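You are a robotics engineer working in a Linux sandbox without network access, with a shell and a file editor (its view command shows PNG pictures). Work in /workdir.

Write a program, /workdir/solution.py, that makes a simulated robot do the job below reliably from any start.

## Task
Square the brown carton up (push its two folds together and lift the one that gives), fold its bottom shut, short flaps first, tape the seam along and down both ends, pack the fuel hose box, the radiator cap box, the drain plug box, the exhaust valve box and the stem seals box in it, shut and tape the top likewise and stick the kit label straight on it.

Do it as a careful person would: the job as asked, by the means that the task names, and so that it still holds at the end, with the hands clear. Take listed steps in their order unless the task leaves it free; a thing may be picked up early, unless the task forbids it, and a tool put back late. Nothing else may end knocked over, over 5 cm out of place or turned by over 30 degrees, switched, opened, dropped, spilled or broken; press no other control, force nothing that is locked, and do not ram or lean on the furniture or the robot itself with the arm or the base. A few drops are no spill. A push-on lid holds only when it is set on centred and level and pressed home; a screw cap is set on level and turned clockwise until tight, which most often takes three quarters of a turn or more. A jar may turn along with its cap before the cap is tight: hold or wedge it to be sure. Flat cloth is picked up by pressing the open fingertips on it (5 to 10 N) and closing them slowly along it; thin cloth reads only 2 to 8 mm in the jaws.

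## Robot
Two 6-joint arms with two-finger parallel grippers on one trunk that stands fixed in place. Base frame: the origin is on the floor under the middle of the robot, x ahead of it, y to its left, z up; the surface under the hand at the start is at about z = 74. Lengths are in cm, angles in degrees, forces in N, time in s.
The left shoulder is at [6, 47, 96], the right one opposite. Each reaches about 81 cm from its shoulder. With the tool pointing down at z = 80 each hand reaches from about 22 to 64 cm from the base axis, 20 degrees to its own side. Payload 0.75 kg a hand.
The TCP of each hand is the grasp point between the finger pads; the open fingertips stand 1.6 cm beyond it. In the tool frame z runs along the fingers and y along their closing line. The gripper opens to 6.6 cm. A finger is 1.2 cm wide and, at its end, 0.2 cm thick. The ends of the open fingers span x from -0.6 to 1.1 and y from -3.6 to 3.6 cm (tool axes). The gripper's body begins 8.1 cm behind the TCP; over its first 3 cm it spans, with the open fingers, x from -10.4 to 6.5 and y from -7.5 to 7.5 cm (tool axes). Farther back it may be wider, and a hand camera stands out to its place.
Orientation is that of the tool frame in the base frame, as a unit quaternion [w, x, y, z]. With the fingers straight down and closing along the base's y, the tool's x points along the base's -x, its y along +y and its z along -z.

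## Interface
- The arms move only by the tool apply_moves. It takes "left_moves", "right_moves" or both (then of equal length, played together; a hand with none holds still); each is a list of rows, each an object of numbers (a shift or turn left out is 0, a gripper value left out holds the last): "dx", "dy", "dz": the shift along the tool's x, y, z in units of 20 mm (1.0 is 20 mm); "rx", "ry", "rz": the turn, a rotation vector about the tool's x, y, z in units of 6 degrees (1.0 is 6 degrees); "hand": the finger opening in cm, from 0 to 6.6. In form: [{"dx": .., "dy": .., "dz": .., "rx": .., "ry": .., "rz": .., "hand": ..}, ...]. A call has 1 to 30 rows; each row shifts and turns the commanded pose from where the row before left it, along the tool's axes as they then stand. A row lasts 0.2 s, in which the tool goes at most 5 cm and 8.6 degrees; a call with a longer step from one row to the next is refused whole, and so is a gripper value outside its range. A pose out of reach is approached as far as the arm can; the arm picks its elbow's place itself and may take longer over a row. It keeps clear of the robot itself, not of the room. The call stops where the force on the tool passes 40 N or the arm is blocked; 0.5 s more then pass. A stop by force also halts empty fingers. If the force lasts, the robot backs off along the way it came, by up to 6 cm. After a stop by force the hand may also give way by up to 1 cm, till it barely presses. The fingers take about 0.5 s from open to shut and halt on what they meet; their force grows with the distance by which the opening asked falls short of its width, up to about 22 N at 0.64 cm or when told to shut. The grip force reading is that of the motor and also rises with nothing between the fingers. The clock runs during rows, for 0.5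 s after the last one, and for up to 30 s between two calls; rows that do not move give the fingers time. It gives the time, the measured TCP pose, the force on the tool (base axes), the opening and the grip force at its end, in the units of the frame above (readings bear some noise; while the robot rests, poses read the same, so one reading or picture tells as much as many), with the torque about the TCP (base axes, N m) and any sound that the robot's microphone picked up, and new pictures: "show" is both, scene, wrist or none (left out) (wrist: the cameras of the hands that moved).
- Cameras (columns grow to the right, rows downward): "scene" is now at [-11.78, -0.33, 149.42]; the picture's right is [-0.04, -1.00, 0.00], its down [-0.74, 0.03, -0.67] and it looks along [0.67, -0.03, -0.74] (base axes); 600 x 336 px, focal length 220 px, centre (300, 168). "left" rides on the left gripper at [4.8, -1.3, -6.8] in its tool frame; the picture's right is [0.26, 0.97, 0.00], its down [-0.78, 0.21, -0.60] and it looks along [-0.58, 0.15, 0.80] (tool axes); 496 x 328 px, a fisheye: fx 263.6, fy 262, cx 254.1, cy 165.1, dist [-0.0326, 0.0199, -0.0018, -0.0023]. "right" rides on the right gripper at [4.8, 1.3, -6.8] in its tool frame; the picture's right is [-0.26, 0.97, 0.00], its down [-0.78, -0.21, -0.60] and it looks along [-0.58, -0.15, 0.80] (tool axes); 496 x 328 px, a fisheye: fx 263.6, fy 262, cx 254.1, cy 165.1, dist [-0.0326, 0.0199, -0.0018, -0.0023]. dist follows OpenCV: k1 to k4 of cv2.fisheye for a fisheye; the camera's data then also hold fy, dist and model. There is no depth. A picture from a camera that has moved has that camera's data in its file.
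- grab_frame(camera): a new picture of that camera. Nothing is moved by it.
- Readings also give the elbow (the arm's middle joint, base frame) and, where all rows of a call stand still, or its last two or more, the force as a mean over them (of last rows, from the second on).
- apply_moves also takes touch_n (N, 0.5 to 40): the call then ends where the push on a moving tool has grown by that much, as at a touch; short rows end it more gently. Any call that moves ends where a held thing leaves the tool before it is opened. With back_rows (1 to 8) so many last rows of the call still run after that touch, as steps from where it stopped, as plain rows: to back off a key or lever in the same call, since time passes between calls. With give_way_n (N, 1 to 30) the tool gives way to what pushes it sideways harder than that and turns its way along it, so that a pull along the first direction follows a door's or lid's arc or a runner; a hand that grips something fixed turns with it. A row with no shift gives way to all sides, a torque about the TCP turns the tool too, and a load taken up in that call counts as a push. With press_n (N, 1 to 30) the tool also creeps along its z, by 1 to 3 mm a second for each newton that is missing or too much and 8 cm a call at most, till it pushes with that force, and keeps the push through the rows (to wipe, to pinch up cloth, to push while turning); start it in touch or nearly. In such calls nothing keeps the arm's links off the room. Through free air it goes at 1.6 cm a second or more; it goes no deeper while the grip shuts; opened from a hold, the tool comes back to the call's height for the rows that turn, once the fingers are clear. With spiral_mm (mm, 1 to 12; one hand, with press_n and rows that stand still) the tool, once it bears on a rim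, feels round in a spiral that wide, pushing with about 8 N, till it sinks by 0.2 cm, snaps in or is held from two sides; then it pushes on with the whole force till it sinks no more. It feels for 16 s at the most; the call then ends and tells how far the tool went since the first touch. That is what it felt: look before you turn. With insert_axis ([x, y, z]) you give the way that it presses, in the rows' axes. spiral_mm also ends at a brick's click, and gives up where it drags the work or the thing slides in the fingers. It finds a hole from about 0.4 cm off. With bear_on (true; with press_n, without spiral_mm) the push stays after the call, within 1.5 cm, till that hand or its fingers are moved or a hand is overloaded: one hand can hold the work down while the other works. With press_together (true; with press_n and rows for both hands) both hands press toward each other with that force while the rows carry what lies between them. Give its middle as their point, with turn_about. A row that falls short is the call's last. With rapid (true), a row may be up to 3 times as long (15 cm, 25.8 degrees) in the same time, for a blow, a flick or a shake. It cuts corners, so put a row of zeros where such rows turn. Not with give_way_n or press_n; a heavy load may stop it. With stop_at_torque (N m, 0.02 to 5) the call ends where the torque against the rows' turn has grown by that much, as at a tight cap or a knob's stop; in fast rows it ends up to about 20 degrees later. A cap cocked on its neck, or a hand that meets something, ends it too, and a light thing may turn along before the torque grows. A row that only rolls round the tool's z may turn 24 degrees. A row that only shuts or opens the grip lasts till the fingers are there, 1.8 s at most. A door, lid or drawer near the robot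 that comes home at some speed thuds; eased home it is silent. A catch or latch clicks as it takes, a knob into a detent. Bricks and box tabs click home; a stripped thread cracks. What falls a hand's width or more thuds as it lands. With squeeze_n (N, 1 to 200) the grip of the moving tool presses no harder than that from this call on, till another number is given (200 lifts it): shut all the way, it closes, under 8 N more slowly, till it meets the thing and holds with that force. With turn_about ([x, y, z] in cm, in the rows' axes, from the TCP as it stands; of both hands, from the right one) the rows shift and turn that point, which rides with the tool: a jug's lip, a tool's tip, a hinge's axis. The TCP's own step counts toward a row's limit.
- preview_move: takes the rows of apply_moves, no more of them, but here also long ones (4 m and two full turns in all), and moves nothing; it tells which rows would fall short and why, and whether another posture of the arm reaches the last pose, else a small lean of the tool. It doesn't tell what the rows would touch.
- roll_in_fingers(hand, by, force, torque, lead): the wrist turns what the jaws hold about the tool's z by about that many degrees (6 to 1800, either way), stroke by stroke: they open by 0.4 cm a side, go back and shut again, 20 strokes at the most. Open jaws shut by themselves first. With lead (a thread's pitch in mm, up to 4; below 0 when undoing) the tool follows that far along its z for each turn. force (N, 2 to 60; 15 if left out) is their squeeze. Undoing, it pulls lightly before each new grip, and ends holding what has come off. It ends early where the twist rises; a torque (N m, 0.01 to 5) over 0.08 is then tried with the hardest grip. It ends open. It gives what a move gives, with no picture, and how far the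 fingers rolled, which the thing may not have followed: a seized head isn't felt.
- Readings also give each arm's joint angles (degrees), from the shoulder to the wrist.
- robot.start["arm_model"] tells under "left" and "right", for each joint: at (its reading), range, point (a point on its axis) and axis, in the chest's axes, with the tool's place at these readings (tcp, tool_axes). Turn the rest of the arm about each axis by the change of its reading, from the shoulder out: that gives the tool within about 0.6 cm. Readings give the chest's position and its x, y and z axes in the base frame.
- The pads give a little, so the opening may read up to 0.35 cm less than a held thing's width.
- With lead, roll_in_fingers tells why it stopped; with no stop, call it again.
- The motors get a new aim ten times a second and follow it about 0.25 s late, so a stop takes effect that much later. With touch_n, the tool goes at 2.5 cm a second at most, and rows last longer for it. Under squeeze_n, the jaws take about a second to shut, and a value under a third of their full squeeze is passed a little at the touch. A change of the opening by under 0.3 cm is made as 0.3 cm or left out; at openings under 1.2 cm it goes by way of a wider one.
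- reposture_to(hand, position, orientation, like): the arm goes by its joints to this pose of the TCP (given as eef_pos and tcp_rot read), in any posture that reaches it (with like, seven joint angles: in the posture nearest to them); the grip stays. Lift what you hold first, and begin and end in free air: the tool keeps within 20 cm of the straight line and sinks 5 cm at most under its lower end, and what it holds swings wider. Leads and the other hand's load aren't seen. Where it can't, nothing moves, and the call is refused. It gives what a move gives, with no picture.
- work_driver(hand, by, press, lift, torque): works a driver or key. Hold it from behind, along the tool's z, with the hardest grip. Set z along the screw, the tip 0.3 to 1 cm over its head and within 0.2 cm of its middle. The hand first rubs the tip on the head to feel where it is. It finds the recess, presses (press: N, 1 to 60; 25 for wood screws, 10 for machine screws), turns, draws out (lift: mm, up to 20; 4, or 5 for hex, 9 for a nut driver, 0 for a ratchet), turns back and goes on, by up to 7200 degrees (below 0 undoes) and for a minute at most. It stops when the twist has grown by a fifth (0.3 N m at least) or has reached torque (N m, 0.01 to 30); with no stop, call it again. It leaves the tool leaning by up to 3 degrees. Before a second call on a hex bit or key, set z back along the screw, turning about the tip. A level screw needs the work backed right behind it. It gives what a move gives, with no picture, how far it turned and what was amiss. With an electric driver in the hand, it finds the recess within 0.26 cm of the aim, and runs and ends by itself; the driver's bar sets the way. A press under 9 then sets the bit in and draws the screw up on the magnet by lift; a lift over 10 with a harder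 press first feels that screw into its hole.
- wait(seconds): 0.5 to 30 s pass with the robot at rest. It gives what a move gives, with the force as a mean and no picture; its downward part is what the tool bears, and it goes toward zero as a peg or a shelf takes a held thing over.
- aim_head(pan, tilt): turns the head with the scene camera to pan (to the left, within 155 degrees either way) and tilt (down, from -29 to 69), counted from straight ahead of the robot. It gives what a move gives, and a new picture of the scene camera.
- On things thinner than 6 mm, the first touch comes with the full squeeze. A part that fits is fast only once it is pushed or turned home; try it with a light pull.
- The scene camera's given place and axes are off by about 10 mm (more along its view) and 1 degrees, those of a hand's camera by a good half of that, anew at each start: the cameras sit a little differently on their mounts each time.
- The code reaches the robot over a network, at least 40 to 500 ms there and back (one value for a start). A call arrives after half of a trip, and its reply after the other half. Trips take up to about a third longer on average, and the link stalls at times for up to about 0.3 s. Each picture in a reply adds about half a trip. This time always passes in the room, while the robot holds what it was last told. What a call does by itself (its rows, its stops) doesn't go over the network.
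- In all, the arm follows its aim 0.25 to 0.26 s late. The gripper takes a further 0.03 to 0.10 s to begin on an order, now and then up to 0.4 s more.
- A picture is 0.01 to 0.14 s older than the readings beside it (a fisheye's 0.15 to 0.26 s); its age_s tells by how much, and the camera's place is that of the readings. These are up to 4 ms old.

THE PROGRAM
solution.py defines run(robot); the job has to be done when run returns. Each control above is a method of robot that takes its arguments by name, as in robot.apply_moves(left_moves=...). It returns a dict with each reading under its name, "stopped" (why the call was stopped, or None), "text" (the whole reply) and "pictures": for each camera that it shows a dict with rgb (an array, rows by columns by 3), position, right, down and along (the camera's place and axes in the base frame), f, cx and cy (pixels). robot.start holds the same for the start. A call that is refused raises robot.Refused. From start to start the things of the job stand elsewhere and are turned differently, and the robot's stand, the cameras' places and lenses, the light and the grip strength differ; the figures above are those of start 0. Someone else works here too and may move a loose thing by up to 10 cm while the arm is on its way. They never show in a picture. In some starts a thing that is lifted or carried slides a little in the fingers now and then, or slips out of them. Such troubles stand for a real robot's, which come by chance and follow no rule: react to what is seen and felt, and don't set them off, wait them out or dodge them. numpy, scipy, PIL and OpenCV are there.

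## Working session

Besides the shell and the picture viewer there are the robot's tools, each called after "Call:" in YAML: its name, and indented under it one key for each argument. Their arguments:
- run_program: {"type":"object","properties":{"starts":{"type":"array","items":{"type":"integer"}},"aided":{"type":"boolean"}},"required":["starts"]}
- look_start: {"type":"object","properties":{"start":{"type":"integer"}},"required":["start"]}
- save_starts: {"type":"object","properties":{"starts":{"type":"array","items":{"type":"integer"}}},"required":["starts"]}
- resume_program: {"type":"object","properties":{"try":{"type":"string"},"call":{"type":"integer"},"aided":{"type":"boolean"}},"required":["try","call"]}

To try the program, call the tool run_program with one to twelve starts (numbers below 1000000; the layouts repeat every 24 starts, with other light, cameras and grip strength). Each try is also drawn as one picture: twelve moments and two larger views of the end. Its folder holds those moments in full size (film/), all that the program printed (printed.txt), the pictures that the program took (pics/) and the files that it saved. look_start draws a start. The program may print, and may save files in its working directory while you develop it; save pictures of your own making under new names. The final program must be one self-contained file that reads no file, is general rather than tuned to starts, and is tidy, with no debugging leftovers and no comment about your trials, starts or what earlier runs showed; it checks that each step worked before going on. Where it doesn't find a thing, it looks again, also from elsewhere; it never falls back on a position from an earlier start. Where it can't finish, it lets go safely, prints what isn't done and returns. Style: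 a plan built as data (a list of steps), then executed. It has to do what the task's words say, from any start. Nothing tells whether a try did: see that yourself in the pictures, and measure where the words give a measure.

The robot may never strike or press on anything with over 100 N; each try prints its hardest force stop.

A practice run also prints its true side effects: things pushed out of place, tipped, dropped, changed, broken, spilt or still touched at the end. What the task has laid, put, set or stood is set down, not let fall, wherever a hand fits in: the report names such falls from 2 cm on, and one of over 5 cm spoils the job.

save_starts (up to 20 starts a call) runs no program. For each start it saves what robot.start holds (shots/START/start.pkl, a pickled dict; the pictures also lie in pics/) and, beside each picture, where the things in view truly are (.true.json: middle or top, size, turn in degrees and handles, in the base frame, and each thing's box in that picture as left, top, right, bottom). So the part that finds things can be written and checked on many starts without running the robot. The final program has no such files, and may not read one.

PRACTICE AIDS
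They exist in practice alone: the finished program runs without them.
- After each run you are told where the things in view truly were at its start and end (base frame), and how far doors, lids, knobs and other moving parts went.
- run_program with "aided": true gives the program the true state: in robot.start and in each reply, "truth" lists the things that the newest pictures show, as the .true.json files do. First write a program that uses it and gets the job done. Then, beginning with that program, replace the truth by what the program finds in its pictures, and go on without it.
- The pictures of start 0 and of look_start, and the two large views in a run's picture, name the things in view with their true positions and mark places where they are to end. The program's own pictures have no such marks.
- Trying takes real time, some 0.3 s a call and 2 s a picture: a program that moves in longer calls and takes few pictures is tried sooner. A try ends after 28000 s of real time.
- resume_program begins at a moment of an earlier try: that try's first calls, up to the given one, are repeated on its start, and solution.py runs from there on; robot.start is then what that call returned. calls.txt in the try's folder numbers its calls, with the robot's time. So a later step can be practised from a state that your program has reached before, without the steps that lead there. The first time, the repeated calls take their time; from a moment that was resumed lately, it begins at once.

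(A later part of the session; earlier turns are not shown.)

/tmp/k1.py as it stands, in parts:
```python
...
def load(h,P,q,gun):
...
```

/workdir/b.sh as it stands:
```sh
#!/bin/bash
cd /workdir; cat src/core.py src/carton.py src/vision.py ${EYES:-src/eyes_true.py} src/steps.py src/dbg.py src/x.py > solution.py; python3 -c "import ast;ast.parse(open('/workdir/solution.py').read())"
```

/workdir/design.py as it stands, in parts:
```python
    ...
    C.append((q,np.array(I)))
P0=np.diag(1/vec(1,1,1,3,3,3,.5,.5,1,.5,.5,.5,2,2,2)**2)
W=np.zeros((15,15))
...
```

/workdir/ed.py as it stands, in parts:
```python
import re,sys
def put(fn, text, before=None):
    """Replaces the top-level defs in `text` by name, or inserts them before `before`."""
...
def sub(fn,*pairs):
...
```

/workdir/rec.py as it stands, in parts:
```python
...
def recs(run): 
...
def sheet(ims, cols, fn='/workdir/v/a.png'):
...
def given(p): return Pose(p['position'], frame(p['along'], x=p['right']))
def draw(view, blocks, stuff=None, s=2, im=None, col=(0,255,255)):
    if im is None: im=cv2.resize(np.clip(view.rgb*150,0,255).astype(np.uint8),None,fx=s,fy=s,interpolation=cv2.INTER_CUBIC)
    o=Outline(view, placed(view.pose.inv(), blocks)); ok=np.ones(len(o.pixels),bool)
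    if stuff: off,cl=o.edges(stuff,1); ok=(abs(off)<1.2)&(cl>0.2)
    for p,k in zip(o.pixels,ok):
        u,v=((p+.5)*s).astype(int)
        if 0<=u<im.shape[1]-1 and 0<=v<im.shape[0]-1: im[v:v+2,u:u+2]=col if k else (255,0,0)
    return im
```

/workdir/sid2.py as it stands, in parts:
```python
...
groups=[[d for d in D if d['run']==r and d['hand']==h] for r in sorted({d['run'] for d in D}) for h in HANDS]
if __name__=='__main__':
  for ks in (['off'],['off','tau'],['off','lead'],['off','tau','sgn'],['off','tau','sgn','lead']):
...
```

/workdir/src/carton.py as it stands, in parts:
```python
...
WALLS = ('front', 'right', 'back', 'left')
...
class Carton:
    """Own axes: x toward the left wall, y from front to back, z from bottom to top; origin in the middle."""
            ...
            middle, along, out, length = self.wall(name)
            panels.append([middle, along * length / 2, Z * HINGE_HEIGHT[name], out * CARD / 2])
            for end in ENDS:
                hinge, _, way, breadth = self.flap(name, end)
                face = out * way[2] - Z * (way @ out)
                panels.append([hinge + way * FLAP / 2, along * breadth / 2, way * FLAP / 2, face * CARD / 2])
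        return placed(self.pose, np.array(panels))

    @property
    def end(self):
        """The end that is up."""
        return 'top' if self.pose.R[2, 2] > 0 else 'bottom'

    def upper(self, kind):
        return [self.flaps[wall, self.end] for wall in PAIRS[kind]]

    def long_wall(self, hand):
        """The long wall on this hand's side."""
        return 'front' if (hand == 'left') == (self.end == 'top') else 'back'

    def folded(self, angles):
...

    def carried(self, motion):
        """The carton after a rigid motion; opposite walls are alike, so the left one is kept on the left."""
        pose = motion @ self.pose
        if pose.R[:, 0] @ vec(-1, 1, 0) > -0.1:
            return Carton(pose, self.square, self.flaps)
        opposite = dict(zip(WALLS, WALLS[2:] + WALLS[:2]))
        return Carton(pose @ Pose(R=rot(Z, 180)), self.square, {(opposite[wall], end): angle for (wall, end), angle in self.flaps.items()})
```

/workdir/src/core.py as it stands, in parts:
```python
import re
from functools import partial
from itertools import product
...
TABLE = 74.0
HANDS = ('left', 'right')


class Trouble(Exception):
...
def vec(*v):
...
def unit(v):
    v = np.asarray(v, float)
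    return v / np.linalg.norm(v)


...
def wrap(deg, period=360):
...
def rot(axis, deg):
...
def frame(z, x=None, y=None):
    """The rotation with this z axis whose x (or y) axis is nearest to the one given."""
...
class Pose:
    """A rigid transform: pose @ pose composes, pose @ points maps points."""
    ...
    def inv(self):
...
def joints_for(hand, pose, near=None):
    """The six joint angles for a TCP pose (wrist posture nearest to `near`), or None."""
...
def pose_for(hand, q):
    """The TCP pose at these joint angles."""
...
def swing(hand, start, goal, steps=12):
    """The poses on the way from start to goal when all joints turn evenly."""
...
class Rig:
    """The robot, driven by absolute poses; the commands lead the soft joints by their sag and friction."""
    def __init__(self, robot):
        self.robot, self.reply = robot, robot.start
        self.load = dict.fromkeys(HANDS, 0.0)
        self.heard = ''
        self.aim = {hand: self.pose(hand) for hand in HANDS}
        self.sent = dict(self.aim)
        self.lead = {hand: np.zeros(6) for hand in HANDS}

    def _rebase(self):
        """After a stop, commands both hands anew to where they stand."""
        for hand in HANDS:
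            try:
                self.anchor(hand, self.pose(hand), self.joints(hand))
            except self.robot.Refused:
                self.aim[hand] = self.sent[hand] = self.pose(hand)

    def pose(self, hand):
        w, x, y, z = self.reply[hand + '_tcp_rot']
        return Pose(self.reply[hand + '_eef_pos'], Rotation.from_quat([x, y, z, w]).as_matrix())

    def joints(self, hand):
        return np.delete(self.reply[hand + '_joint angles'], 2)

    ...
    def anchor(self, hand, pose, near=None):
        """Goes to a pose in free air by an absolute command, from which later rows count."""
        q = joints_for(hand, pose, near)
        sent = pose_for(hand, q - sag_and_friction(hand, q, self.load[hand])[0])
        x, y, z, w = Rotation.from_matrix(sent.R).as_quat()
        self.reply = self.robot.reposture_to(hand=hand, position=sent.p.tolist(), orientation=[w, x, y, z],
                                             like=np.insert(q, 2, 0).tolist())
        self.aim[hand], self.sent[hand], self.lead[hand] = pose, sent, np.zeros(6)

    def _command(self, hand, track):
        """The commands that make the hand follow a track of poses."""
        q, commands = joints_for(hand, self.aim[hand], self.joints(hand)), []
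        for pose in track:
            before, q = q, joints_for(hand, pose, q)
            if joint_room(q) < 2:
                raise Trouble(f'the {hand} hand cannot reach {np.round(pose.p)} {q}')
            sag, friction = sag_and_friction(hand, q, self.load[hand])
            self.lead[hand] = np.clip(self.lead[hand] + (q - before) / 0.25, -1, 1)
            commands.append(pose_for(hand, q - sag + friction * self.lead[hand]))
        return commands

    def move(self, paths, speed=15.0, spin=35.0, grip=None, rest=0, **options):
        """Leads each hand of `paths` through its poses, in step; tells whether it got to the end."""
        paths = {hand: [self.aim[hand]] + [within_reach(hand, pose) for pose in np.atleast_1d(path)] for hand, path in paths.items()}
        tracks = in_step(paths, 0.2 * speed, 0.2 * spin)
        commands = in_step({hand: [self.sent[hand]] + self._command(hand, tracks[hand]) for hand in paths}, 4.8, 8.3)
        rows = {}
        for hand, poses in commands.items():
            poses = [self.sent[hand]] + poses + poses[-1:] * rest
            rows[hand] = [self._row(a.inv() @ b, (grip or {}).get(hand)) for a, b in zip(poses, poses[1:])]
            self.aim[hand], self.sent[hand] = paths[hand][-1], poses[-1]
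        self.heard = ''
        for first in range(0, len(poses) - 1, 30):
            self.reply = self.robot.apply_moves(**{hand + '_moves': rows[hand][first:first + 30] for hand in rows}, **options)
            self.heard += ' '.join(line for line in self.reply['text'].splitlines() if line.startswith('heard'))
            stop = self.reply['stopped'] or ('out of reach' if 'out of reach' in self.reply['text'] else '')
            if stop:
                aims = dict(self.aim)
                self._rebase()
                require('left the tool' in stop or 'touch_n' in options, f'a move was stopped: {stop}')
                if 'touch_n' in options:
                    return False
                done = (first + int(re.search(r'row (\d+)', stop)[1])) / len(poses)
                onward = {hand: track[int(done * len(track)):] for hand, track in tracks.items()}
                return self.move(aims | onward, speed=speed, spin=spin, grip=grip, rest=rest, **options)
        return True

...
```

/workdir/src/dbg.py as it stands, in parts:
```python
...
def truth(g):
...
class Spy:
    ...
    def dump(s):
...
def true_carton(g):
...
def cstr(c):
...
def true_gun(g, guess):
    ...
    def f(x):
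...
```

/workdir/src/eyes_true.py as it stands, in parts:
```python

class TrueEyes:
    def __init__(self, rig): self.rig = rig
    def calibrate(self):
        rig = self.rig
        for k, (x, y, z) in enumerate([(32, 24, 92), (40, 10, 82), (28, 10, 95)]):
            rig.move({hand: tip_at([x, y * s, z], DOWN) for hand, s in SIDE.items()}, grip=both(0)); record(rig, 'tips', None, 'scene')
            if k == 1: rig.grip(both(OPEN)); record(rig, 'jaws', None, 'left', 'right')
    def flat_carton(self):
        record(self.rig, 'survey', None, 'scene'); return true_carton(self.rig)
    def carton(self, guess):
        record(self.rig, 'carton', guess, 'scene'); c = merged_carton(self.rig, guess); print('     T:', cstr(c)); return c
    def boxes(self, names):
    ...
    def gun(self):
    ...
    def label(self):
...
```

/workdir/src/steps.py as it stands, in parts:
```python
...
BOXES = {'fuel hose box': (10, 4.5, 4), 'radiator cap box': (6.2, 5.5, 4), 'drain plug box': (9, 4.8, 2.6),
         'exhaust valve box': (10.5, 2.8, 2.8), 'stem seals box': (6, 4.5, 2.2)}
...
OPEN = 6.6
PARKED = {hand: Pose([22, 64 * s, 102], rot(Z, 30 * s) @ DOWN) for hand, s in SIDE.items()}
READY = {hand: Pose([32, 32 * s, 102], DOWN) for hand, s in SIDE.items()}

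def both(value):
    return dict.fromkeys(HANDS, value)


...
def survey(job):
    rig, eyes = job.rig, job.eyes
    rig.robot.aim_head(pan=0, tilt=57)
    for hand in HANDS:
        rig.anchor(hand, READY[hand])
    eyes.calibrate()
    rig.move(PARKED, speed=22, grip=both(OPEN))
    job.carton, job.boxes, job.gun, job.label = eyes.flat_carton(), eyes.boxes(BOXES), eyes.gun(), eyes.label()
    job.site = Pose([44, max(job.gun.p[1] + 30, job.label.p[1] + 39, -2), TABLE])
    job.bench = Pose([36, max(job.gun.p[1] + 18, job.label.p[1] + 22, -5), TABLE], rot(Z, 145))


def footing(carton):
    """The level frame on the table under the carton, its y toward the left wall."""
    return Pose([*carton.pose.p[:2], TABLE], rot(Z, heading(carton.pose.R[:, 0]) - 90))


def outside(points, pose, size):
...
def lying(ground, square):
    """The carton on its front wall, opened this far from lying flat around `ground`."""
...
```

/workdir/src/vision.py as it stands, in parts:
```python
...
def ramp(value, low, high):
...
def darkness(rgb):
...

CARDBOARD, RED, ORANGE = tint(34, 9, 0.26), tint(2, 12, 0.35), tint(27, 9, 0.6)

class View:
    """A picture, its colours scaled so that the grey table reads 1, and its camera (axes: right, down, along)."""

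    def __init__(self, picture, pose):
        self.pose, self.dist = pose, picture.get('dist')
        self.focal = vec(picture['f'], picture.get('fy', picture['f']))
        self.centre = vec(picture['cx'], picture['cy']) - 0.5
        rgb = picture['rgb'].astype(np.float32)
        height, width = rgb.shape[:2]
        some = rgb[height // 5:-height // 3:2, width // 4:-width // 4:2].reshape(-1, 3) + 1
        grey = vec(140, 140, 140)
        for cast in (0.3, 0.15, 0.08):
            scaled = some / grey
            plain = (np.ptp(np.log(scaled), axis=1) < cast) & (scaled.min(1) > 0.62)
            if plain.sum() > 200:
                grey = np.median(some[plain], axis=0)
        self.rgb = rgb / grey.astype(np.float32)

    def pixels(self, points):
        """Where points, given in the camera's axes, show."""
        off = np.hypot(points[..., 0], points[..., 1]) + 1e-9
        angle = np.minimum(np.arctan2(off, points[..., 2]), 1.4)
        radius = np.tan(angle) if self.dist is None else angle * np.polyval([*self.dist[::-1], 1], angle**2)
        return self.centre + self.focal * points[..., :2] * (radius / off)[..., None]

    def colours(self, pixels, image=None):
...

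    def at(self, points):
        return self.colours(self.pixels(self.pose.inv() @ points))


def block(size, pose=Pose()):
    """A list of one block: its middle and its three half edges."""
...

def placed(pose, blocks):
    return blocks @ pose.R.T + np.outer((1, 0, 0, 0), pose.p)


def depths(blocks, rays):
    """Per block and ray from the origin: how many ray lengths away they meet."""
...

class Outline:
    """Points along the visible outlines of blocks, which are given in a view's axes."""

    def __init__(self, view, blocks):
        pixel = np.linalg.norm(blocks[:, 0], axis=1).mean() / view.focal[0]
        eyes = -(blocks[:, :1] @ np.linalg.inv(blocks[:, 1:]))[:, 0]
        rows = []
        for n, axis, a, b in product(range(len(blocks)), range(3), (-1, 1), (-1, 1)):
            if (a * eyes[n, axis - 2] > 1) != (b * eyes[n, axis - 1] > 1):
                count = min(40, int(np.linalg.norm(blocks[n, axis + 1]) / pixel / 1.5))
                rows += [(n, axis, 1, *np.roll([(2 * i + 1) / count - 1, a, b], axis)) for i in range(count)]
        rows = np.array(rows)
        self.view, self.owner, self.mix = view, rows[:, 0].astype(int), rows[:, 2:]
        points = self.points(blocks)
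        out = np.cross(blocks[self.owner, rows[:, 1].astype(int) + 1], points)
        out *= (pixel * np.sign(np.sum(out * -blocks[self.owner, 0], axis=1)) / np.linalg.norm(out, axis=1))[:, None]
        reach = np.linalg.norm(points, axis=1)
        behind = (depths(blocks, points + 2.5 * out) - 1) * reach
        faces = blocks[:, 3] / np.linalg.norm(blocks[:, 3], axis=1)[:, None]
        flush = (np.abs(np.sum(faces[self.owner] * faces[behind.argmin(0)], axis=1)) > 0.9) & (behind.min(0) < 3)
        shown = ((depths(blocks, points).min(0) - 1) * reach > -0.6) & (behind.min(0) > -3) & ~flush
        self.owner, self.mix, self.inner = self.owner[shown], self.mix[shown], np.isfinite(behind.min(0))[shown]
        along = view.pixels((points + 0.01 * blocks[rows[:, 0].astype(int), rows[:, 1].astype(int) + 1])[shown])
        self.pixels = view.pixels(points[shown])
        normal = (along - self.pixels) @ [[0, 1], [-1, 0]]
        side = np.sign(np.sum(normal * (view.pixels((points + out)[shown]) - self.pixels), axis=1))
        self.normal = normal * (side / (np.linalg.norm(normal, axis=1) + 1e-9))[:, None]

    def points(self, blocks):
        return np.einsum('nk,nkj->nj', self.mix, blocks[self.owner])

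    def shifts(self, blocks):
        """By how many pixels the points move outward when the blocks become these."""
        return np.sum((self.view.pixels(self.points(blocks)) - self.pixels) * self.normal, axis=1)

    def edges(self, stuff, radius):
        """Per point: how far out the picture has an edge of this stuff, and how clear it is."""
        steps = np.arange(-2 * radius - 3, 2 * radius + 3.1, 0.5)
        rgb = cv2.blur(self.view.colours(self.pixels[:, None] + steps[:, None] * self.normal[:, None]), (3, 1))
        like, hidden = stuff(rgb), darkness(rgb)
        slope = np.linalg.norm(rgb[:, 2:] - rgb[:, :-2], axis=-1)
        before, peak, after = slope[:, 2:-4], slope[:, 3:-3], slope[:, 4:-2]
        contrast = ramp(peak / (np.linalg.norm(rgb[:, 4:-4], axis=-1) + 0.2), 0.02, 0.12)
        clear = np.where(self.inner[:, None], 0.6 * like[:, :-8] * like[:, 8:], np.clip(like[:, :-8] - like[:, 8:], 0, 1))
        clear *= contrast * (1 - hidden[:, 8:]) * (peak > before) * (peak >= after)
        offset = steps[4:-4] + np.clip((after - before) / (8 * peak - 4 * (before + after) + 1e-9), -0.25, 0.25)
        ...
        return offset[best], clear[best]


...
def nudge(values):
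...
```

```bash
cd /workdir && sed -i 's/P0=np.diag(1\/vec(1,1,1,3,3,3,.5,.5,1,.5,.5,.5,2,2,2)/P0=np.diag(1\/vec(1,1,1,3,3,3,.5,.5,1,.5,.5,.5,.15,.15,.2)/' design.py && python3 design.py
```

```text
4 rms 0.137 10586 
6 rms 0.118 745 [(15, 25, 95, 65, 60, 120), (60, 10, 95, 0, 25, 130), (40, 45, 40, 30, 85, 135), (55, 5, 135, -160, 15, -10), (75, 35, 65, -40, 65, -160), (55, 15, 80, -10, 55, -100)]
6 rms 0.118 671 [(70, 35, 70, -15, 75, 45), (55, 5, 135, -160, 15, -10), (55, 15, 80, -10, 55, -100), (15, 30, 90, 60, 90, 30), (15, 20, 130, 95, 75, -30), (50, -10, 125, 65, 25, 45)]
6 rms 0.118 541 [(75, 40, 65, -30, 85, -5), (25, 25, 80, 30, 75, -90), (35, -5, 130, 25, 25, -100), (40, 0, 140, 125, 30, 10), (20, 30, 90, 65, 80, 45), (60, 10, 95, 0, 25, 130)]
6 rms 0.116 690 [(20, 35, 70, 40, 95, -75), (35, -15, 140, 35, 35, -60), (75, 40, 65, -30, 85, -5), (55, 5, 135, -160, 15, -10), (60, 10, 95, 0, 25, 130), (20, 30, 90, 65, 80, 45)]
6 rms 0.118 535 [(40, -10, 135, 5, 25, -75), (70, 50, 40, -30, 80, -150), (20, 35, 70, 40, 95, -75), (50, 10, 110, 20, 35, 15), (50, -10, 125, 65, 25, 45), (15, 30, 90, 60, 90, 30)]
6 rms 0.116 720 [(20, 35, 70, 40, 95, -75), (35, -5, 130, 25, 25, -100), (75, 40, 65, -30, 85, -5), (55, 5, 135, -160, 15, -10), (60, 10, 95, 0, 25, 130), (15, 30, 90, 60, 90, 30)]
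6 rms 0.120 621 [(20, 30, 90, 65, 80, 45), (5, 20, 130, 85, 80, -25), (50, -10, 125, 65, 25, 45), (60, 20, 95, -25, 45, -35), (55, 5, 135, -160, 15, -10), (70, 35, 70, -15, 75, 45)]
6 rms 0.119 520 [(60, 0, 130, -85, 15, -60), (75, 35, 65, -40, 65, -160), (70, 50, 50, -35, 90, -70), (40, 50, 40, 10, 90, -70), (50, 10, 110, 20, 35, 15), (20, 30, 90, 65, 80, 45)]
```

```bash
cd /workdir && python3 - <<'E'
from ed import *
V='src/vision.py'
sub(C,'''        self.heard = ''
        self.aim =''','''        self.zero = {hand: np.zeros(6) for hand in HANDS}
        self.heard = ''
        self.aim =''',
'''    def _rebase(self):
        """After a stop, commands both hands anew to where they stand."""''','''    def rebase(self):
        """Commands both hands anew to where they stand."""''','self._rebase()','self.rebase()',
'''                self.aim[hand] = self.sent[hand] = self.pose(hand)''','''                self.aim[hand], self.sent[hand] = self.pose(hand), self.correction(hand).inv() @ self.pose(hand)

    def correction(self, hand):
        """The motion from where the motors read the hand to where it is."""
        return pose_for(hand, self.joints(hand)) @ pose_for(hand, self.joints(hand) - self.zero[hand]).inv()''',
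"return Pose(self.reply[hand + '_eef_pos'],","return self.correction(hand) @ Pose(self.reply[hand + '_eef_pos'],",
"'_joint angles'], 2)","'_joint angles'], 2) + self.zero[hand]",
"        q = joints_for(hand, pose, near)\n        sent","        q = joints_for(hand, pose, near) - self.zero[hand]\n        sent",
"q - sag + friction","q - self.zero[hand] - sag + friction")
s=open(V).read()
a=s.index("    def __init__(self, picture, pose)"); b=s.index("    def pixels(")
s=s[:a]+'''    def __init__(self, picture, pose, grey=1):
        self.pose, self.dist = pose, picture.get('dist')
        self.focal = vec(picture['f'], picture.get('fy', picture['f']))
        self.centre = vec(picture['cx'], picture['cy']) - 0.5
        self.rgb = (picture['rgb'] / grey).astype(np.float32)

'''+s[b:]
open(V,'w').write(s)
sub(V,'''    def at(self, points):
        return self.colours(self.pixels(self.pose.inv() @ points))''','''    def at(self, points, image=None):
        return self.colours(self.pixels(self.pose.inv() @ points), image)''')
put(V,'''
class Outline:
    """Points along the edges of blocks that stand out in a view; `inner` ones have another block behind them."""

    def __init__(self, view, blocks):
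        blocks = placed(view.pose.inv(), blocks)
        pixel = np.linalg.norm(blocks[:, 0], axis=1).mean() / view.focal[0]
        eyes = -(blocks[:, :1] @ np.linalg.inv(blocks[:, 1:]))[:, 0]
        rows = []
        for n, axis, a, b in product(range(len(blocks)), range(3), (-1, 1), (-1, 1)):
            if (a * eyes[n, axis - 2] > 1) != (b * eyes[n, axis - 1] > 1):
                count = min(30, int(np.linalg.norm(blocks[n, axis + 1]) / pixel / 1.2))
                rows += [(n, axis + 1, 1, *([(2 * i + 1) / count - 1, a, b] * 2)[3 - axis:6 - axis]) for i in range(count)]
        (self.owner, axis), self.mix = np.array(rows)[:, :2].T.astype(int), np.array(rows)[:, 2:]
        points = self.points(blocks)
        reach = np.linalg.norm(points, axis=1)
        out = unit(np.cross(blocks[self.owner, axis], points))
        out *= (-np.sign(np.sum(out * blocks[self.owner, 0], axis=1)) * reach / view.focal[0])[:, None]
        behind, faces = (depths(blocks, points + 2.5 * out) - 1) * reach, unit(blocks[:, 3])
        flush = (np.abs(np.sum(faces[self.owner] * faces[behind.argmin(0)], axis=1)) > 0.9) & (behind.min(0) < 3)
        pixels = view.pixels(points)
        shown = (((depths(blocks, points).min(0) - 1) * reach > -0.6) & (behind.min(0) > -3) & ~flush
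                 & (np.abs(pixels - view.centre) < view.centre).all(1))
        self.view, self.inner = view, np.isfinite(behind.min(0))[shown]
        self.owner, self.mix, self.out, self.pixels = self.owner[shown], self.mix[shown], out[shown], pixels[shown]
        self.normal = unit(view.pixels(points[shown] + self.out) - self.pixels)

    def points(self, blocks):
        return np.einsum('nk,nkj->nj', self.mix, blocks[self.owner])

    def shifts(self, blocks, camera):
        """By how many pixels the points move outward when the blocks and the camera's pose become these."""
        return np.sum((self.view.pixels(camera.inv() @ self.points(blocks)) - self.pixels) * self.normal, axis=1)

    def edges(self, stuff, radius):
        """Per point: how far out the picture has an edge of this stuff, and how clear it is."""
        steps = np.arange(-2 * radius - 3, 2 * radius + 3.1, 0.5)
        rgb = cv2.blur(self.view.colours(self.pixels[:, None] + steps[:, None] * self.normal[:, None]), (3, 1))
        like, hidden = stuff(rgb), darkness(rgb)
        slope = np.linalg.norm(rgb[:, 2:] - rgb[:, :-2], axis=-1)
        before, peak, after = slope[:, 2:-4], slope[:, 3:-3], slope[:, 4:-2]
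        contrast = ramp(peak / (np.linalg.norm(rgb[:, 4:-4], axis=-1) + 0.2), 0.02, 0.12)
        clear = np.where(self.inner[:, None], 0.6 * like[:, :-8] * like[:, 8:], np.clip(like[:, :-8] - like[:, 8:], 0, 1))
        clear *= contrast * (1 - hidden[:, 8:]) * (peak > before) * (peak >= after)
        offset = steps[4:-4] + np.clip((after - before) / (8 * peak - 4 * (before + after) + 1e-9), -0.25, 0.25)
        best = np.arange(len(clear)), (clear * np.exp(-(offset / radius)**2 / 2)).argmax(1)
        return offset[best], clear[best]

def fit(views, shape, spread, stuff, radii=(4, 3, 2, 1.5, 1, 1), cameras=None):
    """The values, within about `spread` of zero, that lay the blocks shape(values) on the pictures' edges.

    Also returns the share of the outline that then lies on an edge. With cameras(values) the views move too.
    """
    spread = np.asarray(spread, float)
    values, poses = np.zeros(len(spread)), [view.pose for view in views]
    cameras = cameras or (lambda values: poses)
    for radius in radii:
        for view, pose in zip(views, cameras(values)):
            view.pose = pose
        outlines = {n: outline for n, view in enumerate(views) for outline in [Outline(view, shape(values))] if len(outline.pixels)}
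        if not outlines:
            return values, 0
        offset, clear = np.hstack([outline.edges(stuff, radius) for outline in outlines.values()])
        trials = [(shape(values + step), cameras(values + step)) for step in np.diag(spread / 100)]
        slopes = 100 * np.array([np.hstack([outline.shifts(blocks, moved[n]) for n, outline in outlines.items()])
                                 for blocks, moved in trials])
        step = np.zeros(len(spread))
        for tolerance in radius * vec(3, 2, 1.3, 1, 1):
            weighted = slopes * clear / (1 + ((offset - step @ slopes) / tolerance)**2)**2 / (6 * radius**2)
            step = np.linalg.solve(weighted @ slopes.T + np.eye(len(spread)), weighted @ offset - values / spread)
        values += step * spread
    return values, np.mean(clear * np.exp(-((offset - step @ slopes) / radius)**2 / 2))

def locate(view, blocks, stuff, spots, turns):
    """Of these spots and turns about the vertical, the pose in which the blocks best cover the stuff, and how well."""
    like = np.minimum(stuff(view.rgb), 1)
    best = Pose(spots[0]), -1
    for turn in turns:
        turned = placed(Pose(R=rot(Z, turn)), blocks)
        outline = Outline(view, placed(Pose(spots.mean(0)), turned))
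        points, out = outline.points(turned)[~outline.inner], outline.out[~outline.inner] @ view.pose.R.T
        scores = sum(view.at(spots[:, None] + points - gap * out, like) - view.at(spots[:, None] + points + gap * out, like)
                     for gap in (1, 3)).mean(1) / 2
        best = max(best, (Pose(spots[scores.argmax()], rot(Z, turn)), scores.max()), key=lambda option: option[1])
    return best

def grid(xs, ys, z, step):
    return np.array([(x, y, z) for x in np.arange(*xs, step) for y in np.arange(*ys, step)])
''')
sub(C,"return v / np.linalg.norm(v)","return v / np.linalg.norm(v, axis=-1, keepdims=True)")
open('src/eyes.py','w').write('''

# ---------------------------------------------------------------- seeing the things

class Eyes:
    """The three cameras, and what they show of the things."""

    def __init__(self, rig):
        self.rig = rig
        self.mount = dict.fromkeys(CAMERAS, Pose())
        self.grey = dict.fromkeys(CAMERAS, 1)

    def view(self, camera='scene'):
        picture = self.rig.robot.grab_frame(camera=camera)['pictures'][camera]
        pose = Pose(picture['position'], frame(picture['along'], x=picture['right'])) @ self.mount[camera]
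        return View(picture, self.rig.correction(camera) @ pose if camera in HANDS else pose, self.grey[camera])

    def calibrate(self, shots):
        """Finds the joints' zeros and the cameras' mounts from shots (camera, joints, view) of the flat carton."""
        for camera in CAMERAS:
            views = [view for name, _, view in shots if name == camera]
            rgb = np.vstack([view.at(grid((30, 60), (-35, 50), TABLE, 2)) for view in views])
            plain = rgb[np.ptp(rgb, axis=1) < 0.17 * rgb.max(1)]
            self.grey[camera] = np.median(plain[plain[:, 1] > 0.6 * np.percentile(plain[:, 1], 85)], axis=0)
            for view in views:
                view.rgb /= self.grey[camera]
        flat = lying(Pose(), 2).blocks()
        ground, _ = locate(shots[0][2], flat, CARDBOARD, grid((20, 60), (-25, 20), TABLE, 1.5), range(-40, 41, 5))

        def parts(values):
            return (ground @ slid(values), dict(zip(HANDS, values[3:15].reshape(2, 6))),
                    dict(zip(CAMERAS, map(nudge, values[15:].reshape(3, 6)))))

        def cameras(values, read=[view.pose for _, _, view in shots]):
            _, zero, mount = parts(values)
            return [(pose if q is None else pose_for(name, q + zero[name]) @ pose_for(name, q).inv() @ pose) @ mount[name]
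                    for (name, q, _), pose in zip(shots, read)]
        spread = [2, 2, 3] + 2 * [1, 1, 1, 2.5, 2.5, 3] + [1, 1, 1.5, 1, 1, 1] + 2 * [0.5, 0.5, 1, 0.4, 0.4, 0.4]
        values, match = fit([view for _, _, view in shots], lambda values: placed(parts(values)[0], flat), spread, CARDBOARD,
                            (25, 16, 10, 6, 4, 3, 2, 1.5, 1, 1), cameras)
        ground, self.rig.zero, self.mount = parts(values)
        self.match, self.values = match, values
        return lying(ground, 2)
''')
sub(C,"HANDS = ('left', 'right')\n","HANDS = ('left', 'right')\nCAMERAS = ('scene', *HANDS)\n")
put(V,'''
def slid(values):
    return Pose([*values[:2], 0], rot(Z, values[2]))
''')
sub('b.sh','src/vision.py','src/vision.py src/eyes.py')
sub('src/eyes_true.py','class TrueEyes:\n    def __init__(self, rig): self.rig = rig\n','RealEyes = Eyes; RealEyes.__name__ = RealEyes.__qualname__ = "RealEyes"\nclass TrueEyes(Eyes):\n')
s=open('src/eyes_true.py').read(); a=s.index("    def calibrate"); b=s.index("    def carton(")
s=s[:a]+'''    def calibrate(self, shots):
        with open('cal.pkl', 'wb') as f: pickle.dump(([(n, q, View(dict(f=v.focal[0], fy=v.focal[1], cx=v.centre[0] + .5, cy=v.centre[1] + .5, dist=v.dist, rgb=np.zeros(1)), v.pose), v.rgb.astype(np.uint8)) for n, q, v in shots], truth(self.rig)), f)
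        c = RealEyes.calibrate(self, shots); t = true_carton(self.rig)
        print('cal %.2f' % self.match, c.pose.p - t.pose.p, self.values[3:15]); return c
'''+s[b:]
open('src/eyes_true.py','w').write(s)
sub(S,"""    for hand in HANDS:
        rig.anchor(hand, READY[hand])
    eyes.calibrate()
    rig.move(PARKED, speed=22, grip=both(OPEN))
    job.carton, job.boxes, job.gun, job.label = eyes.flat_carton(), eyes.boxes(BOXES), eyes.gun(), eyes.label()
""","""    for hand in HANDS:
        rig.anchor(hand, READY[hand])
    rig.move(PARKED, speed=22, grip=both(OPEN))
    shots = [('scene', None, eyes.view())]
    for hand in HANDS:
        rig.move({hand: READY[hand]}, speed=22)
        for q in LOOKOUTS:
            rig.move({hand: swing(hand, rig.aim[hand], pose_for(hand, q))}, speed=22, spin=40, rest=2)
            shots.append((hand, rig.joints(hand), eyes.view(hand)))
        rig.move({hand: swing(hand, rig.aim[hand], READY[hand]) + [PARKED[hand]]}, speed=22, spin=40)
    job.carton = eyes.calibrate(shots)
    rig.rebase()
    job.boxes, job.gun, job.label = eyes.boxes(BOXES), eyes.gun(), eyes.label()
""","\n\ndef both(","""LOOKOUTS = [(75, 40, 65, -30, 85, -5), (25, 25, 80, 30, 75, -90), (35, -5, 130, 25, 25, -100),
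            (40, 0, 140, 125, 30, 10), (20, 30, 90, 65, 80, 45), (60, 10, 95, 0, 25, 130)]


def both(""")
sub('rec.py',"o=Outline(view, placed(view.pose.inv(), blocks))","o=Outline(view, blocks)","if stuff:","if stuff and len(ok):")
E
echo "UNTIL='make'" > src/x.py; ./b.sh; cat > t1.py <<'E'
from rec import *
import time
np.set_printoptions(precision=2)
for run in ['082_start2','082_start6','082_start25']:
    R=[r for r in recs(run) if r['run']==run]; c=true_carton(R[0]['truth'])
    p=R[0]['pics']['scene']; shots=[('scene',None,View(p,given(p)))]+[(h,np.delete(r['reply'][h+'_joint angles'],2),View(r['pics'][h],given(r['pics'][h]))) for r in R[1::4] for h in [r['arg'][0]]]
    e=RealEyes(types.SimpleNamespace()); t=time.time(); f=e.calibrate(shots); print(time.time()-t,e.match,f.pose.p-c.pose.p,f.pose.gap(c.pose)); print(e.values[3:].reshape(5,6))
E
python3 t1.py
```

```text
6.551744222640991 0.27959352409917876 [-0.07 -0.18 -0.07] (np.float64(0.20827995194221338), np.float64(0.3772509840459325))
[[ 1.14 -0.02  0.17 -1.91 -1.47  1.01]
 [-0.07  0.3  -0.24 -0.17  0.58 -3.92]
 [-0.48 -0.16 -0.37  0.16 -0.72  0.35]
 [-0.35  0.22 -0.68  0.37 -0.09 -0.08]
 [ 0.05  0.25  0.36  0.05 -0.03 -0.12]]
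7.338852405548096 0.3588357412522792 [-0.03 -0.21 -0.07] (np.float64(0.21944269108822217), np.float64(0.4585310377986718))
[[ 0.19  0.    0.31  0.39 -1.44  3.81]
 [-1.66  0.07 -0.43  3.18  1.89 -0.1 ]
 [ 0.02 -0.19 -0.21  0.69  0.02  0.26]
 [-0.72  0.59 -0.14 -0.07  0.05 -0.01]
 [ 0.1  -0.12 -1.49  0.36 -0.02 -0.01]]
7.702133893966675 0.337733563889504 [-0.17  0.54 -0.07] (np.float64(0.5733571257725317), np.float64(0.11020112176153092))
[[ 0.54  0.33  0.12 -2.97  1.02  1.91]
 [ 0.48  0.49 -0.65  0.53 -0.03  3.9 ]
 [ 0.5  -0.53  1.63  0.86  0.69 -0.02]
 [ 0.41 -0.02  0.47 -0.46 -0.03 -0.09]
 [ 0.18  0.26 -1.3   0.19  0.36  0.33]]
```

```bash
cd /workdir && python3 - <<'E'
from ed import *
put('src/vision.py','''
def drum(radius, height, pose):
    """A cylinder, made of blocks."""
    return np.vstack([block((2 * radius, radius * 0.39, height), pose @ Pose(R=rot(Z, turn))) for turn in np.arange(0, 180, 22.5)])
''','def placed')
E
./b.sh; cat >> rec.py <<'E'
class Replay:
    """Eyes on recorded pictures."""
    def __init__(s): s.robot=s; s.zero={h:np.zeros(6) for h in HANDS}; s.eyes=RealEyes(s)
    def use(s,r): s.r=r; s.reply=r['reply']; return s.eyes
    def grab_frame(s,camera): return {'pictures':s.r['pics']}
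    correction,joints,pose,opening=Rig.correction,Rig.joints,Rig.pose,Rig.opening
def old_replay(run):
    R=[r for r in recs(run) if r['run']==run]; g=Replay(); e=g.eyes
    fn=f'v/cal_{run}.pkl'
    if not os.path.exists(fn):
        sid={'081_start6':'082_start6','081_start2':'082_start2'}.get(run); p=[r for r in R if r['kind']=='survey'][0]; c=true_carton(p['truth'])
        if sid:
            Q=[r for r in recs(sid) if r['run']==sid]; p=Q[0]['pics']['scene']
            e.calibrate([('scene',None,View(p,given(p)))]+[(h,np.delete(r['reply'][h+'_joint angles'],2),View(r['pics'][h],given(r['pics'][h]))) for r in Q[1::3] for h in [r['arg'][0]]])
        else:
            v=g.use(p).view(); rgb=v.at(grid((30,60),(-35,50),TABLE,2)); e.grey['scene']=np.median(rgb[np.ptp(rgb,axis=1)<.17*rgb.max(1)],0); v=e.view(); P=v.pose
            e.mount['scene']=nudge(fit([v],lambda x:c.blocks(),[1,1,1.5,1,1,1],CARDBOARD,(8,5,3,2,1,1),lambda x:[P@nudge(x)])[0]); e.grey['left']=e.grey['right']=vec(135,135,135)
        pickle.dump((e.grey,e.mount,g.zero),open(fn,'wb'))
    e.grey,e.mount,g.zero=pickle.load(open(fn,'rb')); return g,R
def crop(im,uv,w,h):
    u,v=np.clip(np.array(uv,int)-(w//2,h//2),0,(im.shape[1]-w,im.shape[0]-h)); return im[v:v+h,u:u+w]
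E
python3 - <<'E'
from rec import *
g,R=old_replay('081_start6'); ims=[]
GUN=np.vstack([drum(5.5,4.8,Pose([5.75,10,0])),block((2.2,12.7,2.2),Pose([3.3,23.05,0])),drum(1.25,5,Pose())])
for r in R:
    if r['kind'] in('near_gun','held_gun'):
        e=g.use(r); G=r['arg'] if r['kind']=='near_gun' else g.pose('right')@r['arg'].inv()
        g.truth=r['truth']; P=true_gun(g,G)
        for c in r['pics']:
            v=e.view(c); s=4 if c=='scene' else 1
            im=draw(v,placed(P,GUN),None,s); ims.append(crop(im,v.pixels(v.pose.inv()@P@vec(4,12,0))*s,496,328))
sheet(ims,3)
E
```

```text
(no output)
```

View /workdir/v/a.png

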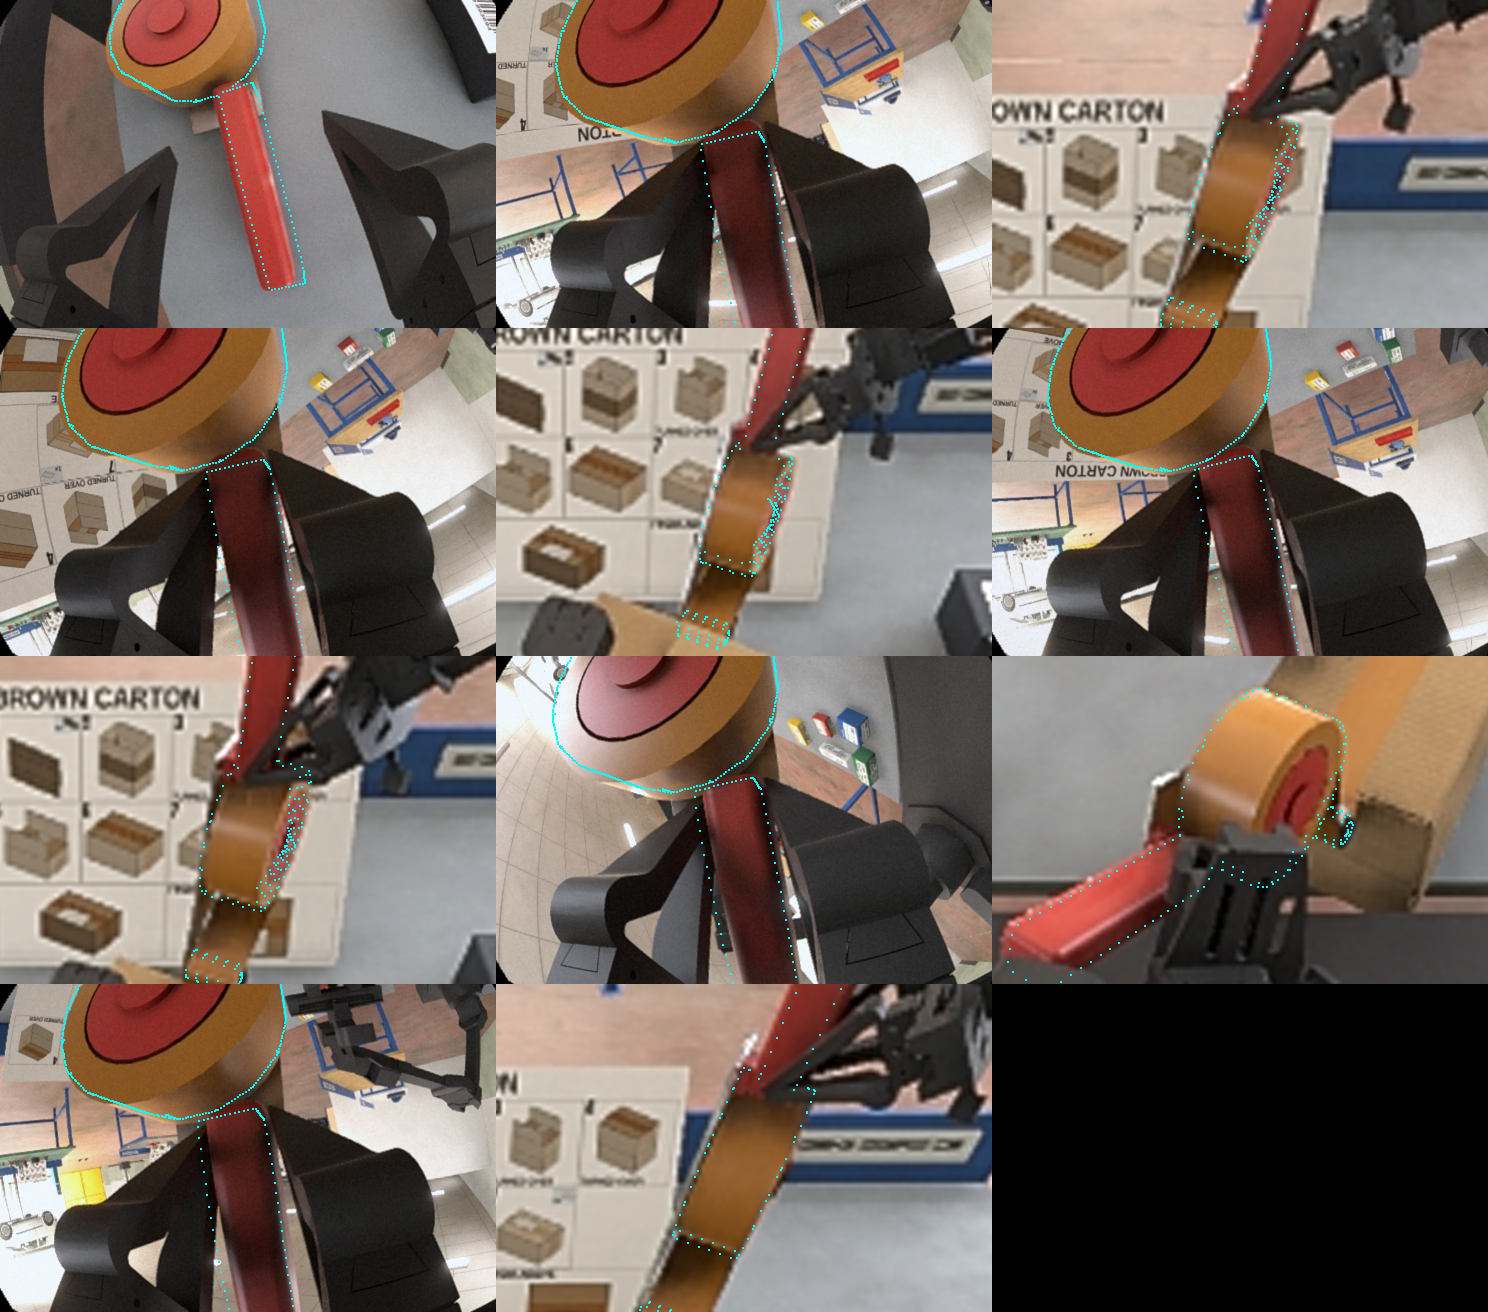

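```bash
cd /workdir && python3 - <<'E'
from ed import *
V='src/vision.py'
put(V,'''
def tint(hue, width, strength, rgb):
    """How well, from 0 to 1, colours match a hue (red 0, green 120, blue 240) of at least this strength."""
    r, g, b = np.moveaxis(rgb, -1, 0)
    chroma = (r - (g + b) / 2 + 0.866j * (g - b)) / (rgb.max(-1) + 0.1)
    off = np.abs(wrap(np.angle(chroma, deg=True) - hue))
    return ramp(np.abs(chroma), strength / 2, strength) * ramp(off, width + 6, width)

def whiteness(level, rgb):
    return 5 * np.log(np.maximum(rgb.min(-1) / level, 1))
''')
sub(V,"CARDBOARD, RED, ORANGE = tint(34, 9, 0.26), tint(2, 12, 0.35), tint(27, 9, 0.6)",
'''# `edged` stuff has dark parts beside it; for other stuff a dark neighbour is the robot, in front of it.
Stuff = namedtuple('Stuff', 'like edged', defaults=[False])''',
"like, hidden = stuff(rgb), darkness(rgb)","like, hidden = stuff.like(rgb), darkness(rgb) * (not stuff.edged)","np.minimum(stuff(view.rgb), 1)","np.minimum(stuff.like(view.rgb), 1)",
'''        return offset[best], clear[best]
''','''        return offset[best], clear[best]

    def support(self, stuff):
        """The number of points that lie on an edge, less those that plainly don't."""
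        offset, clear = self.edges(stuff, 1.5)
        inside, beside = self.view.colours(self.pixels + np.multiply.outer((-2, 2), self.normal))
        plain = (1 - darkness(inside)) * (1 - darkness(beside))
        wrong = 1 - stuff.like(inside) + np.abs(stuff.like(beside) - self.inner)
        return np.sum(clear * np.exp(-offset**2 / 4) - plain * (0.25 + 0.5 * wrong))
''')
sub(C,"from functools","from collections import namedtuple\nfrom functools")
sub('src/carton.py','''    def carried(self''','''    def varied(self, values):
        """The carton slid, turned, skewed and with its upper flaps folded by these values, resting on the table."""
        carton = self.folded({wall: self.flaps[wall, self.end] + more for wall, more in zip(WALLS, values[4:])})
        carton.pose, carton.square = self.pose.turned(Z, values[2]) + (*values[:2], 0), self.square + values[3]
        heights = carton.blocks()[:, :, 2]
        carton.pose.p[2] += TABLE - min(heights[:, 0] - np.abs(heights[:, 1:]).sum(1))
        return carton

    def carried(self''')
sub('src/eyes.py','''class Eyes:''','''CARDBOARD, TAPE = Stuff(partial(tint, 34, 9, 0.26)), Stuff(partial(tint, 30, 9, 0.6))
GUN_RED, PAPER = Stuff(partial(tint, 0, 9, 0.3), True), Stuff(partial(whiteness, 0.9), True)
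BOX_COLOURS = {'fuel hose box': partial(tint, 140, 25, 0.25), 'radiator cap box': partial(tint, 213, 15, 0.3),
               'drain plug box': partial(tint, 47, 5, 0.5), 'stem seals box': partial(tint, 3, 8, 0.35),
               'exhaust valve box': partial(whiteness, 1.1)}
GUN = np.vstack([drum(3.65, 0.2, Pose([5.75, 10, 2.4])), block((2, 12.7, 2.4), Pose([3.3, 23.05, 0]))])
LABEL = block((7.6, 11.4, 0.05))


class Eyes:''')
open('src/eyes.py','a').write('''
    def carton(self, guesses):
        """The carton as it is, from one or more guesses at it."""
        view = self.view()

        def support(carton):
            return Outline(view, carton.blocks()).support(CARDBOARD)

        def refined(carton):
            spread = [2, 2, 5, 0.1 if carton.square < 10 else 4 if carton.square > 80 else 10] + 4 * [12 if carton.stands else 1]
            return carton.varied(fit([view], lambda values: carton.varied(values).blocks(), spread, CARDBOARD)[0])
        options = []
        for guess in np.atleast_1d(guesses):
            guess = guess.varied(np.zeros(8))
            here = Pose(guess.pose.p)
            there, _ = locate(view, placed(here.inv(), guess.blocks()), CARDBOARD, here @ grid((-12, 13), (-12, 13), 0, 1.2), range(-30, 31, 10))
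            options += [refined(guess), refined(Carton(there @ here.inv() @ guess.pose, guess.square, guess.flaps))]
        carton = max(options, key=support)
        for wall in WALLS * carton.stands:
            other = max((carton.folded({wall: angle}) for angle in range(-48, 121, 8)), key=support)
            if support(other) > support(carton) + 3:
                carton = refined(other)
        self.match = support(carton)
        return carton

    def find(self, view, blocks, stuff, guess, spread, radii=(2, 1.5, 1, 1)):
        """The pose of a rigid thing near a guess, and the share of its outline that shows."""
        values, match = fit([view], lambda values: placed(guess @ nudge(values), blocks), spread, stuff, radii)
        return guess @ nudge(values), match
''')
sub('src/carton.py','''    def upper(''','''    @property
    def stands(self):
        return bool(abs(self.pose.R[2, 2]) > 0.7)

    def upper(''')
E
./b.sh; cat > tc.py <<'E'
from rec import *
import time
def cerr(c,t):
    if c.pose.gap(t.pose)[1]>120: 
        o=dict(zip(WALLS,WALLS[2:]+WALLS[:2])); c=Carton(c.pose@Pose(R=rot(Z,180)),c.square,{(o[w],e):a for (w,e),a in c.flaps.items()})
    return np.r_[c.pose.p-t.pose.p,c.pose.gap(t.pose)[1],(c.square-t.square)*t.sq_seen,[c.flaps[w,t.end]-t.seen.get((w,t.end),c.flaps[w,t.end]) for w in WALLS]]
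if __name__=='__main__':
  ims=[];E=[]; t0=time.time()
  for run in sorted(os.path.basename(d) for a in sys.argv[1:] for d in glob.glob(f'runs/{a}*')):
    g,R=replay(run)
    for r in R:
        if r['kind']!='carton': continue
        e=g.use(r); t=true_carton(r['truth'])
        try: c=e.carton(r['arg'])
        except Trouble: c=np.atleast_1d(r['arg'])[0]; print('not found')
        d=cerr(c,t); E.append(np.r_[d,e.match])
        if (abs(d)>[.7,.7,.7,3,4,12,12,12,12]).any():
            print(len(ims),run,r['n'],r['who'],d,round(e.match)); v=e.view(); ims.append(crop(draw(v,c.blocks(),CARDBOARD,3),v.pixels(v.pose.inv()@t.pose.p)*3,400,330))
  E=np.array(E); print(len(E),'s each %.1f'%((time.time()-t0)/len(E)),'\n',np.percentile(abs(E),[0,50,90],axis=0))
  if ims: sheet(ims[:12],4)
E
echo "def replay(run): return old_replay(run)" >> rec.py; python3 tc.py 081
```

```text
0 081_start1 106 turn_for_taping [-0.1 -0.2  0.1  0.2 -1.9 -2.5 17.8  4.2 -0.2] 129
1 081_start6 128 fold_long_bottom_flaps [ -0.1  -0.1   0.    0.1   1.3   2.1   0.   -0.2 -30.8] 101
2 081_start6 163 tape_seam [ -0.3  -0.    0.    0.   -0.2  -4.3 -23.6  -1.9 -29.5] 111
3 081_start6 187 turn_over [ -0.3   0.    8.5 180.    3.1  -5.   -1.1   1.9   1.1] 135
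4 081_start6 223 pack [-0.3  0.   0.   0.5 -0.3  3.2 19.6  0.   1.9] 135
5 081_start6 240 pack [-0.4  0.   0.   0.4  0.6  0.1 17.3  0.   0.5] 121
6 081_start6 274 pack [-0.4  0.   0.   0.3  0.3 -0.1 18.8  0.1  1.7] 96
44 s each 1.7 
 [[  0.    0.    0.    0.    0.    0.    0.    0.    0.   35. ]
 [  0.2   0.    0.1   0.4   0.3   0.6   0.8   0.2   0.5  94.2]
 [  0.4   0.1   0.1   1.    1.    3.1  13.    3.5   2.1 135.1]]
```

```bash
cd /workdir && python3 - <<'E'
from tc import *
g,R=replay('081_start6'); ims=[]
for r in R:
    if r['n'] in (187,223):
        e=g.use(r); v=e.view(); t=true_carton(r['truth']); 
        t=Carton(t.pose,t.square,np.atleast_1d(r['arg'])[0].flaps|t.seen)
        t=t.varied(fit([v],lambda x:t.varied(x).blocks(),[1,1,1,1,1,1,1,1],CARDBOARD)[0])
        print([cstr(x) for x in np.atleast_1d(r['arg'])], Outline(v,t.blocks()).support(CARDBOARD))
        for c in (t,e.carton(r['arg'])): ims.append(crop(draw(v,c.blocks(),CARDBOARD,4),v.pixels(v.pose.inv()@t.pose.p)*4-(0,50),440,420))
sheet(ims,4)
E
```

```text
['p [35.3 -4.5 77.7] yaw 145 tilt 0 sq 88 B[f91 r107 b91 l107] T[f-5]', 'p [30.8 -1.4 80.8] yaw 145 tilt 90 sq 88 B[f91 r107 b91 l107] T[b-5]', 'p [33.4 -3.2 86.3] yaw 145 tilt 180 sq 88 B[f91 r107 b91 l107] T[b-5]', 'p [37.9 -6.3 83.2] yaw -35 tilt 90 sq 88 B[f91 r107 b91 l107] T[b-5]'] 111.29538074751463
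['p [37.9 -5.6 79.2] yaw 151 tilt 0 sq 88 B[f91 r106 b90 l106] T[f-30 r-30 b-29 l-32]'] 120.71955057778959
```

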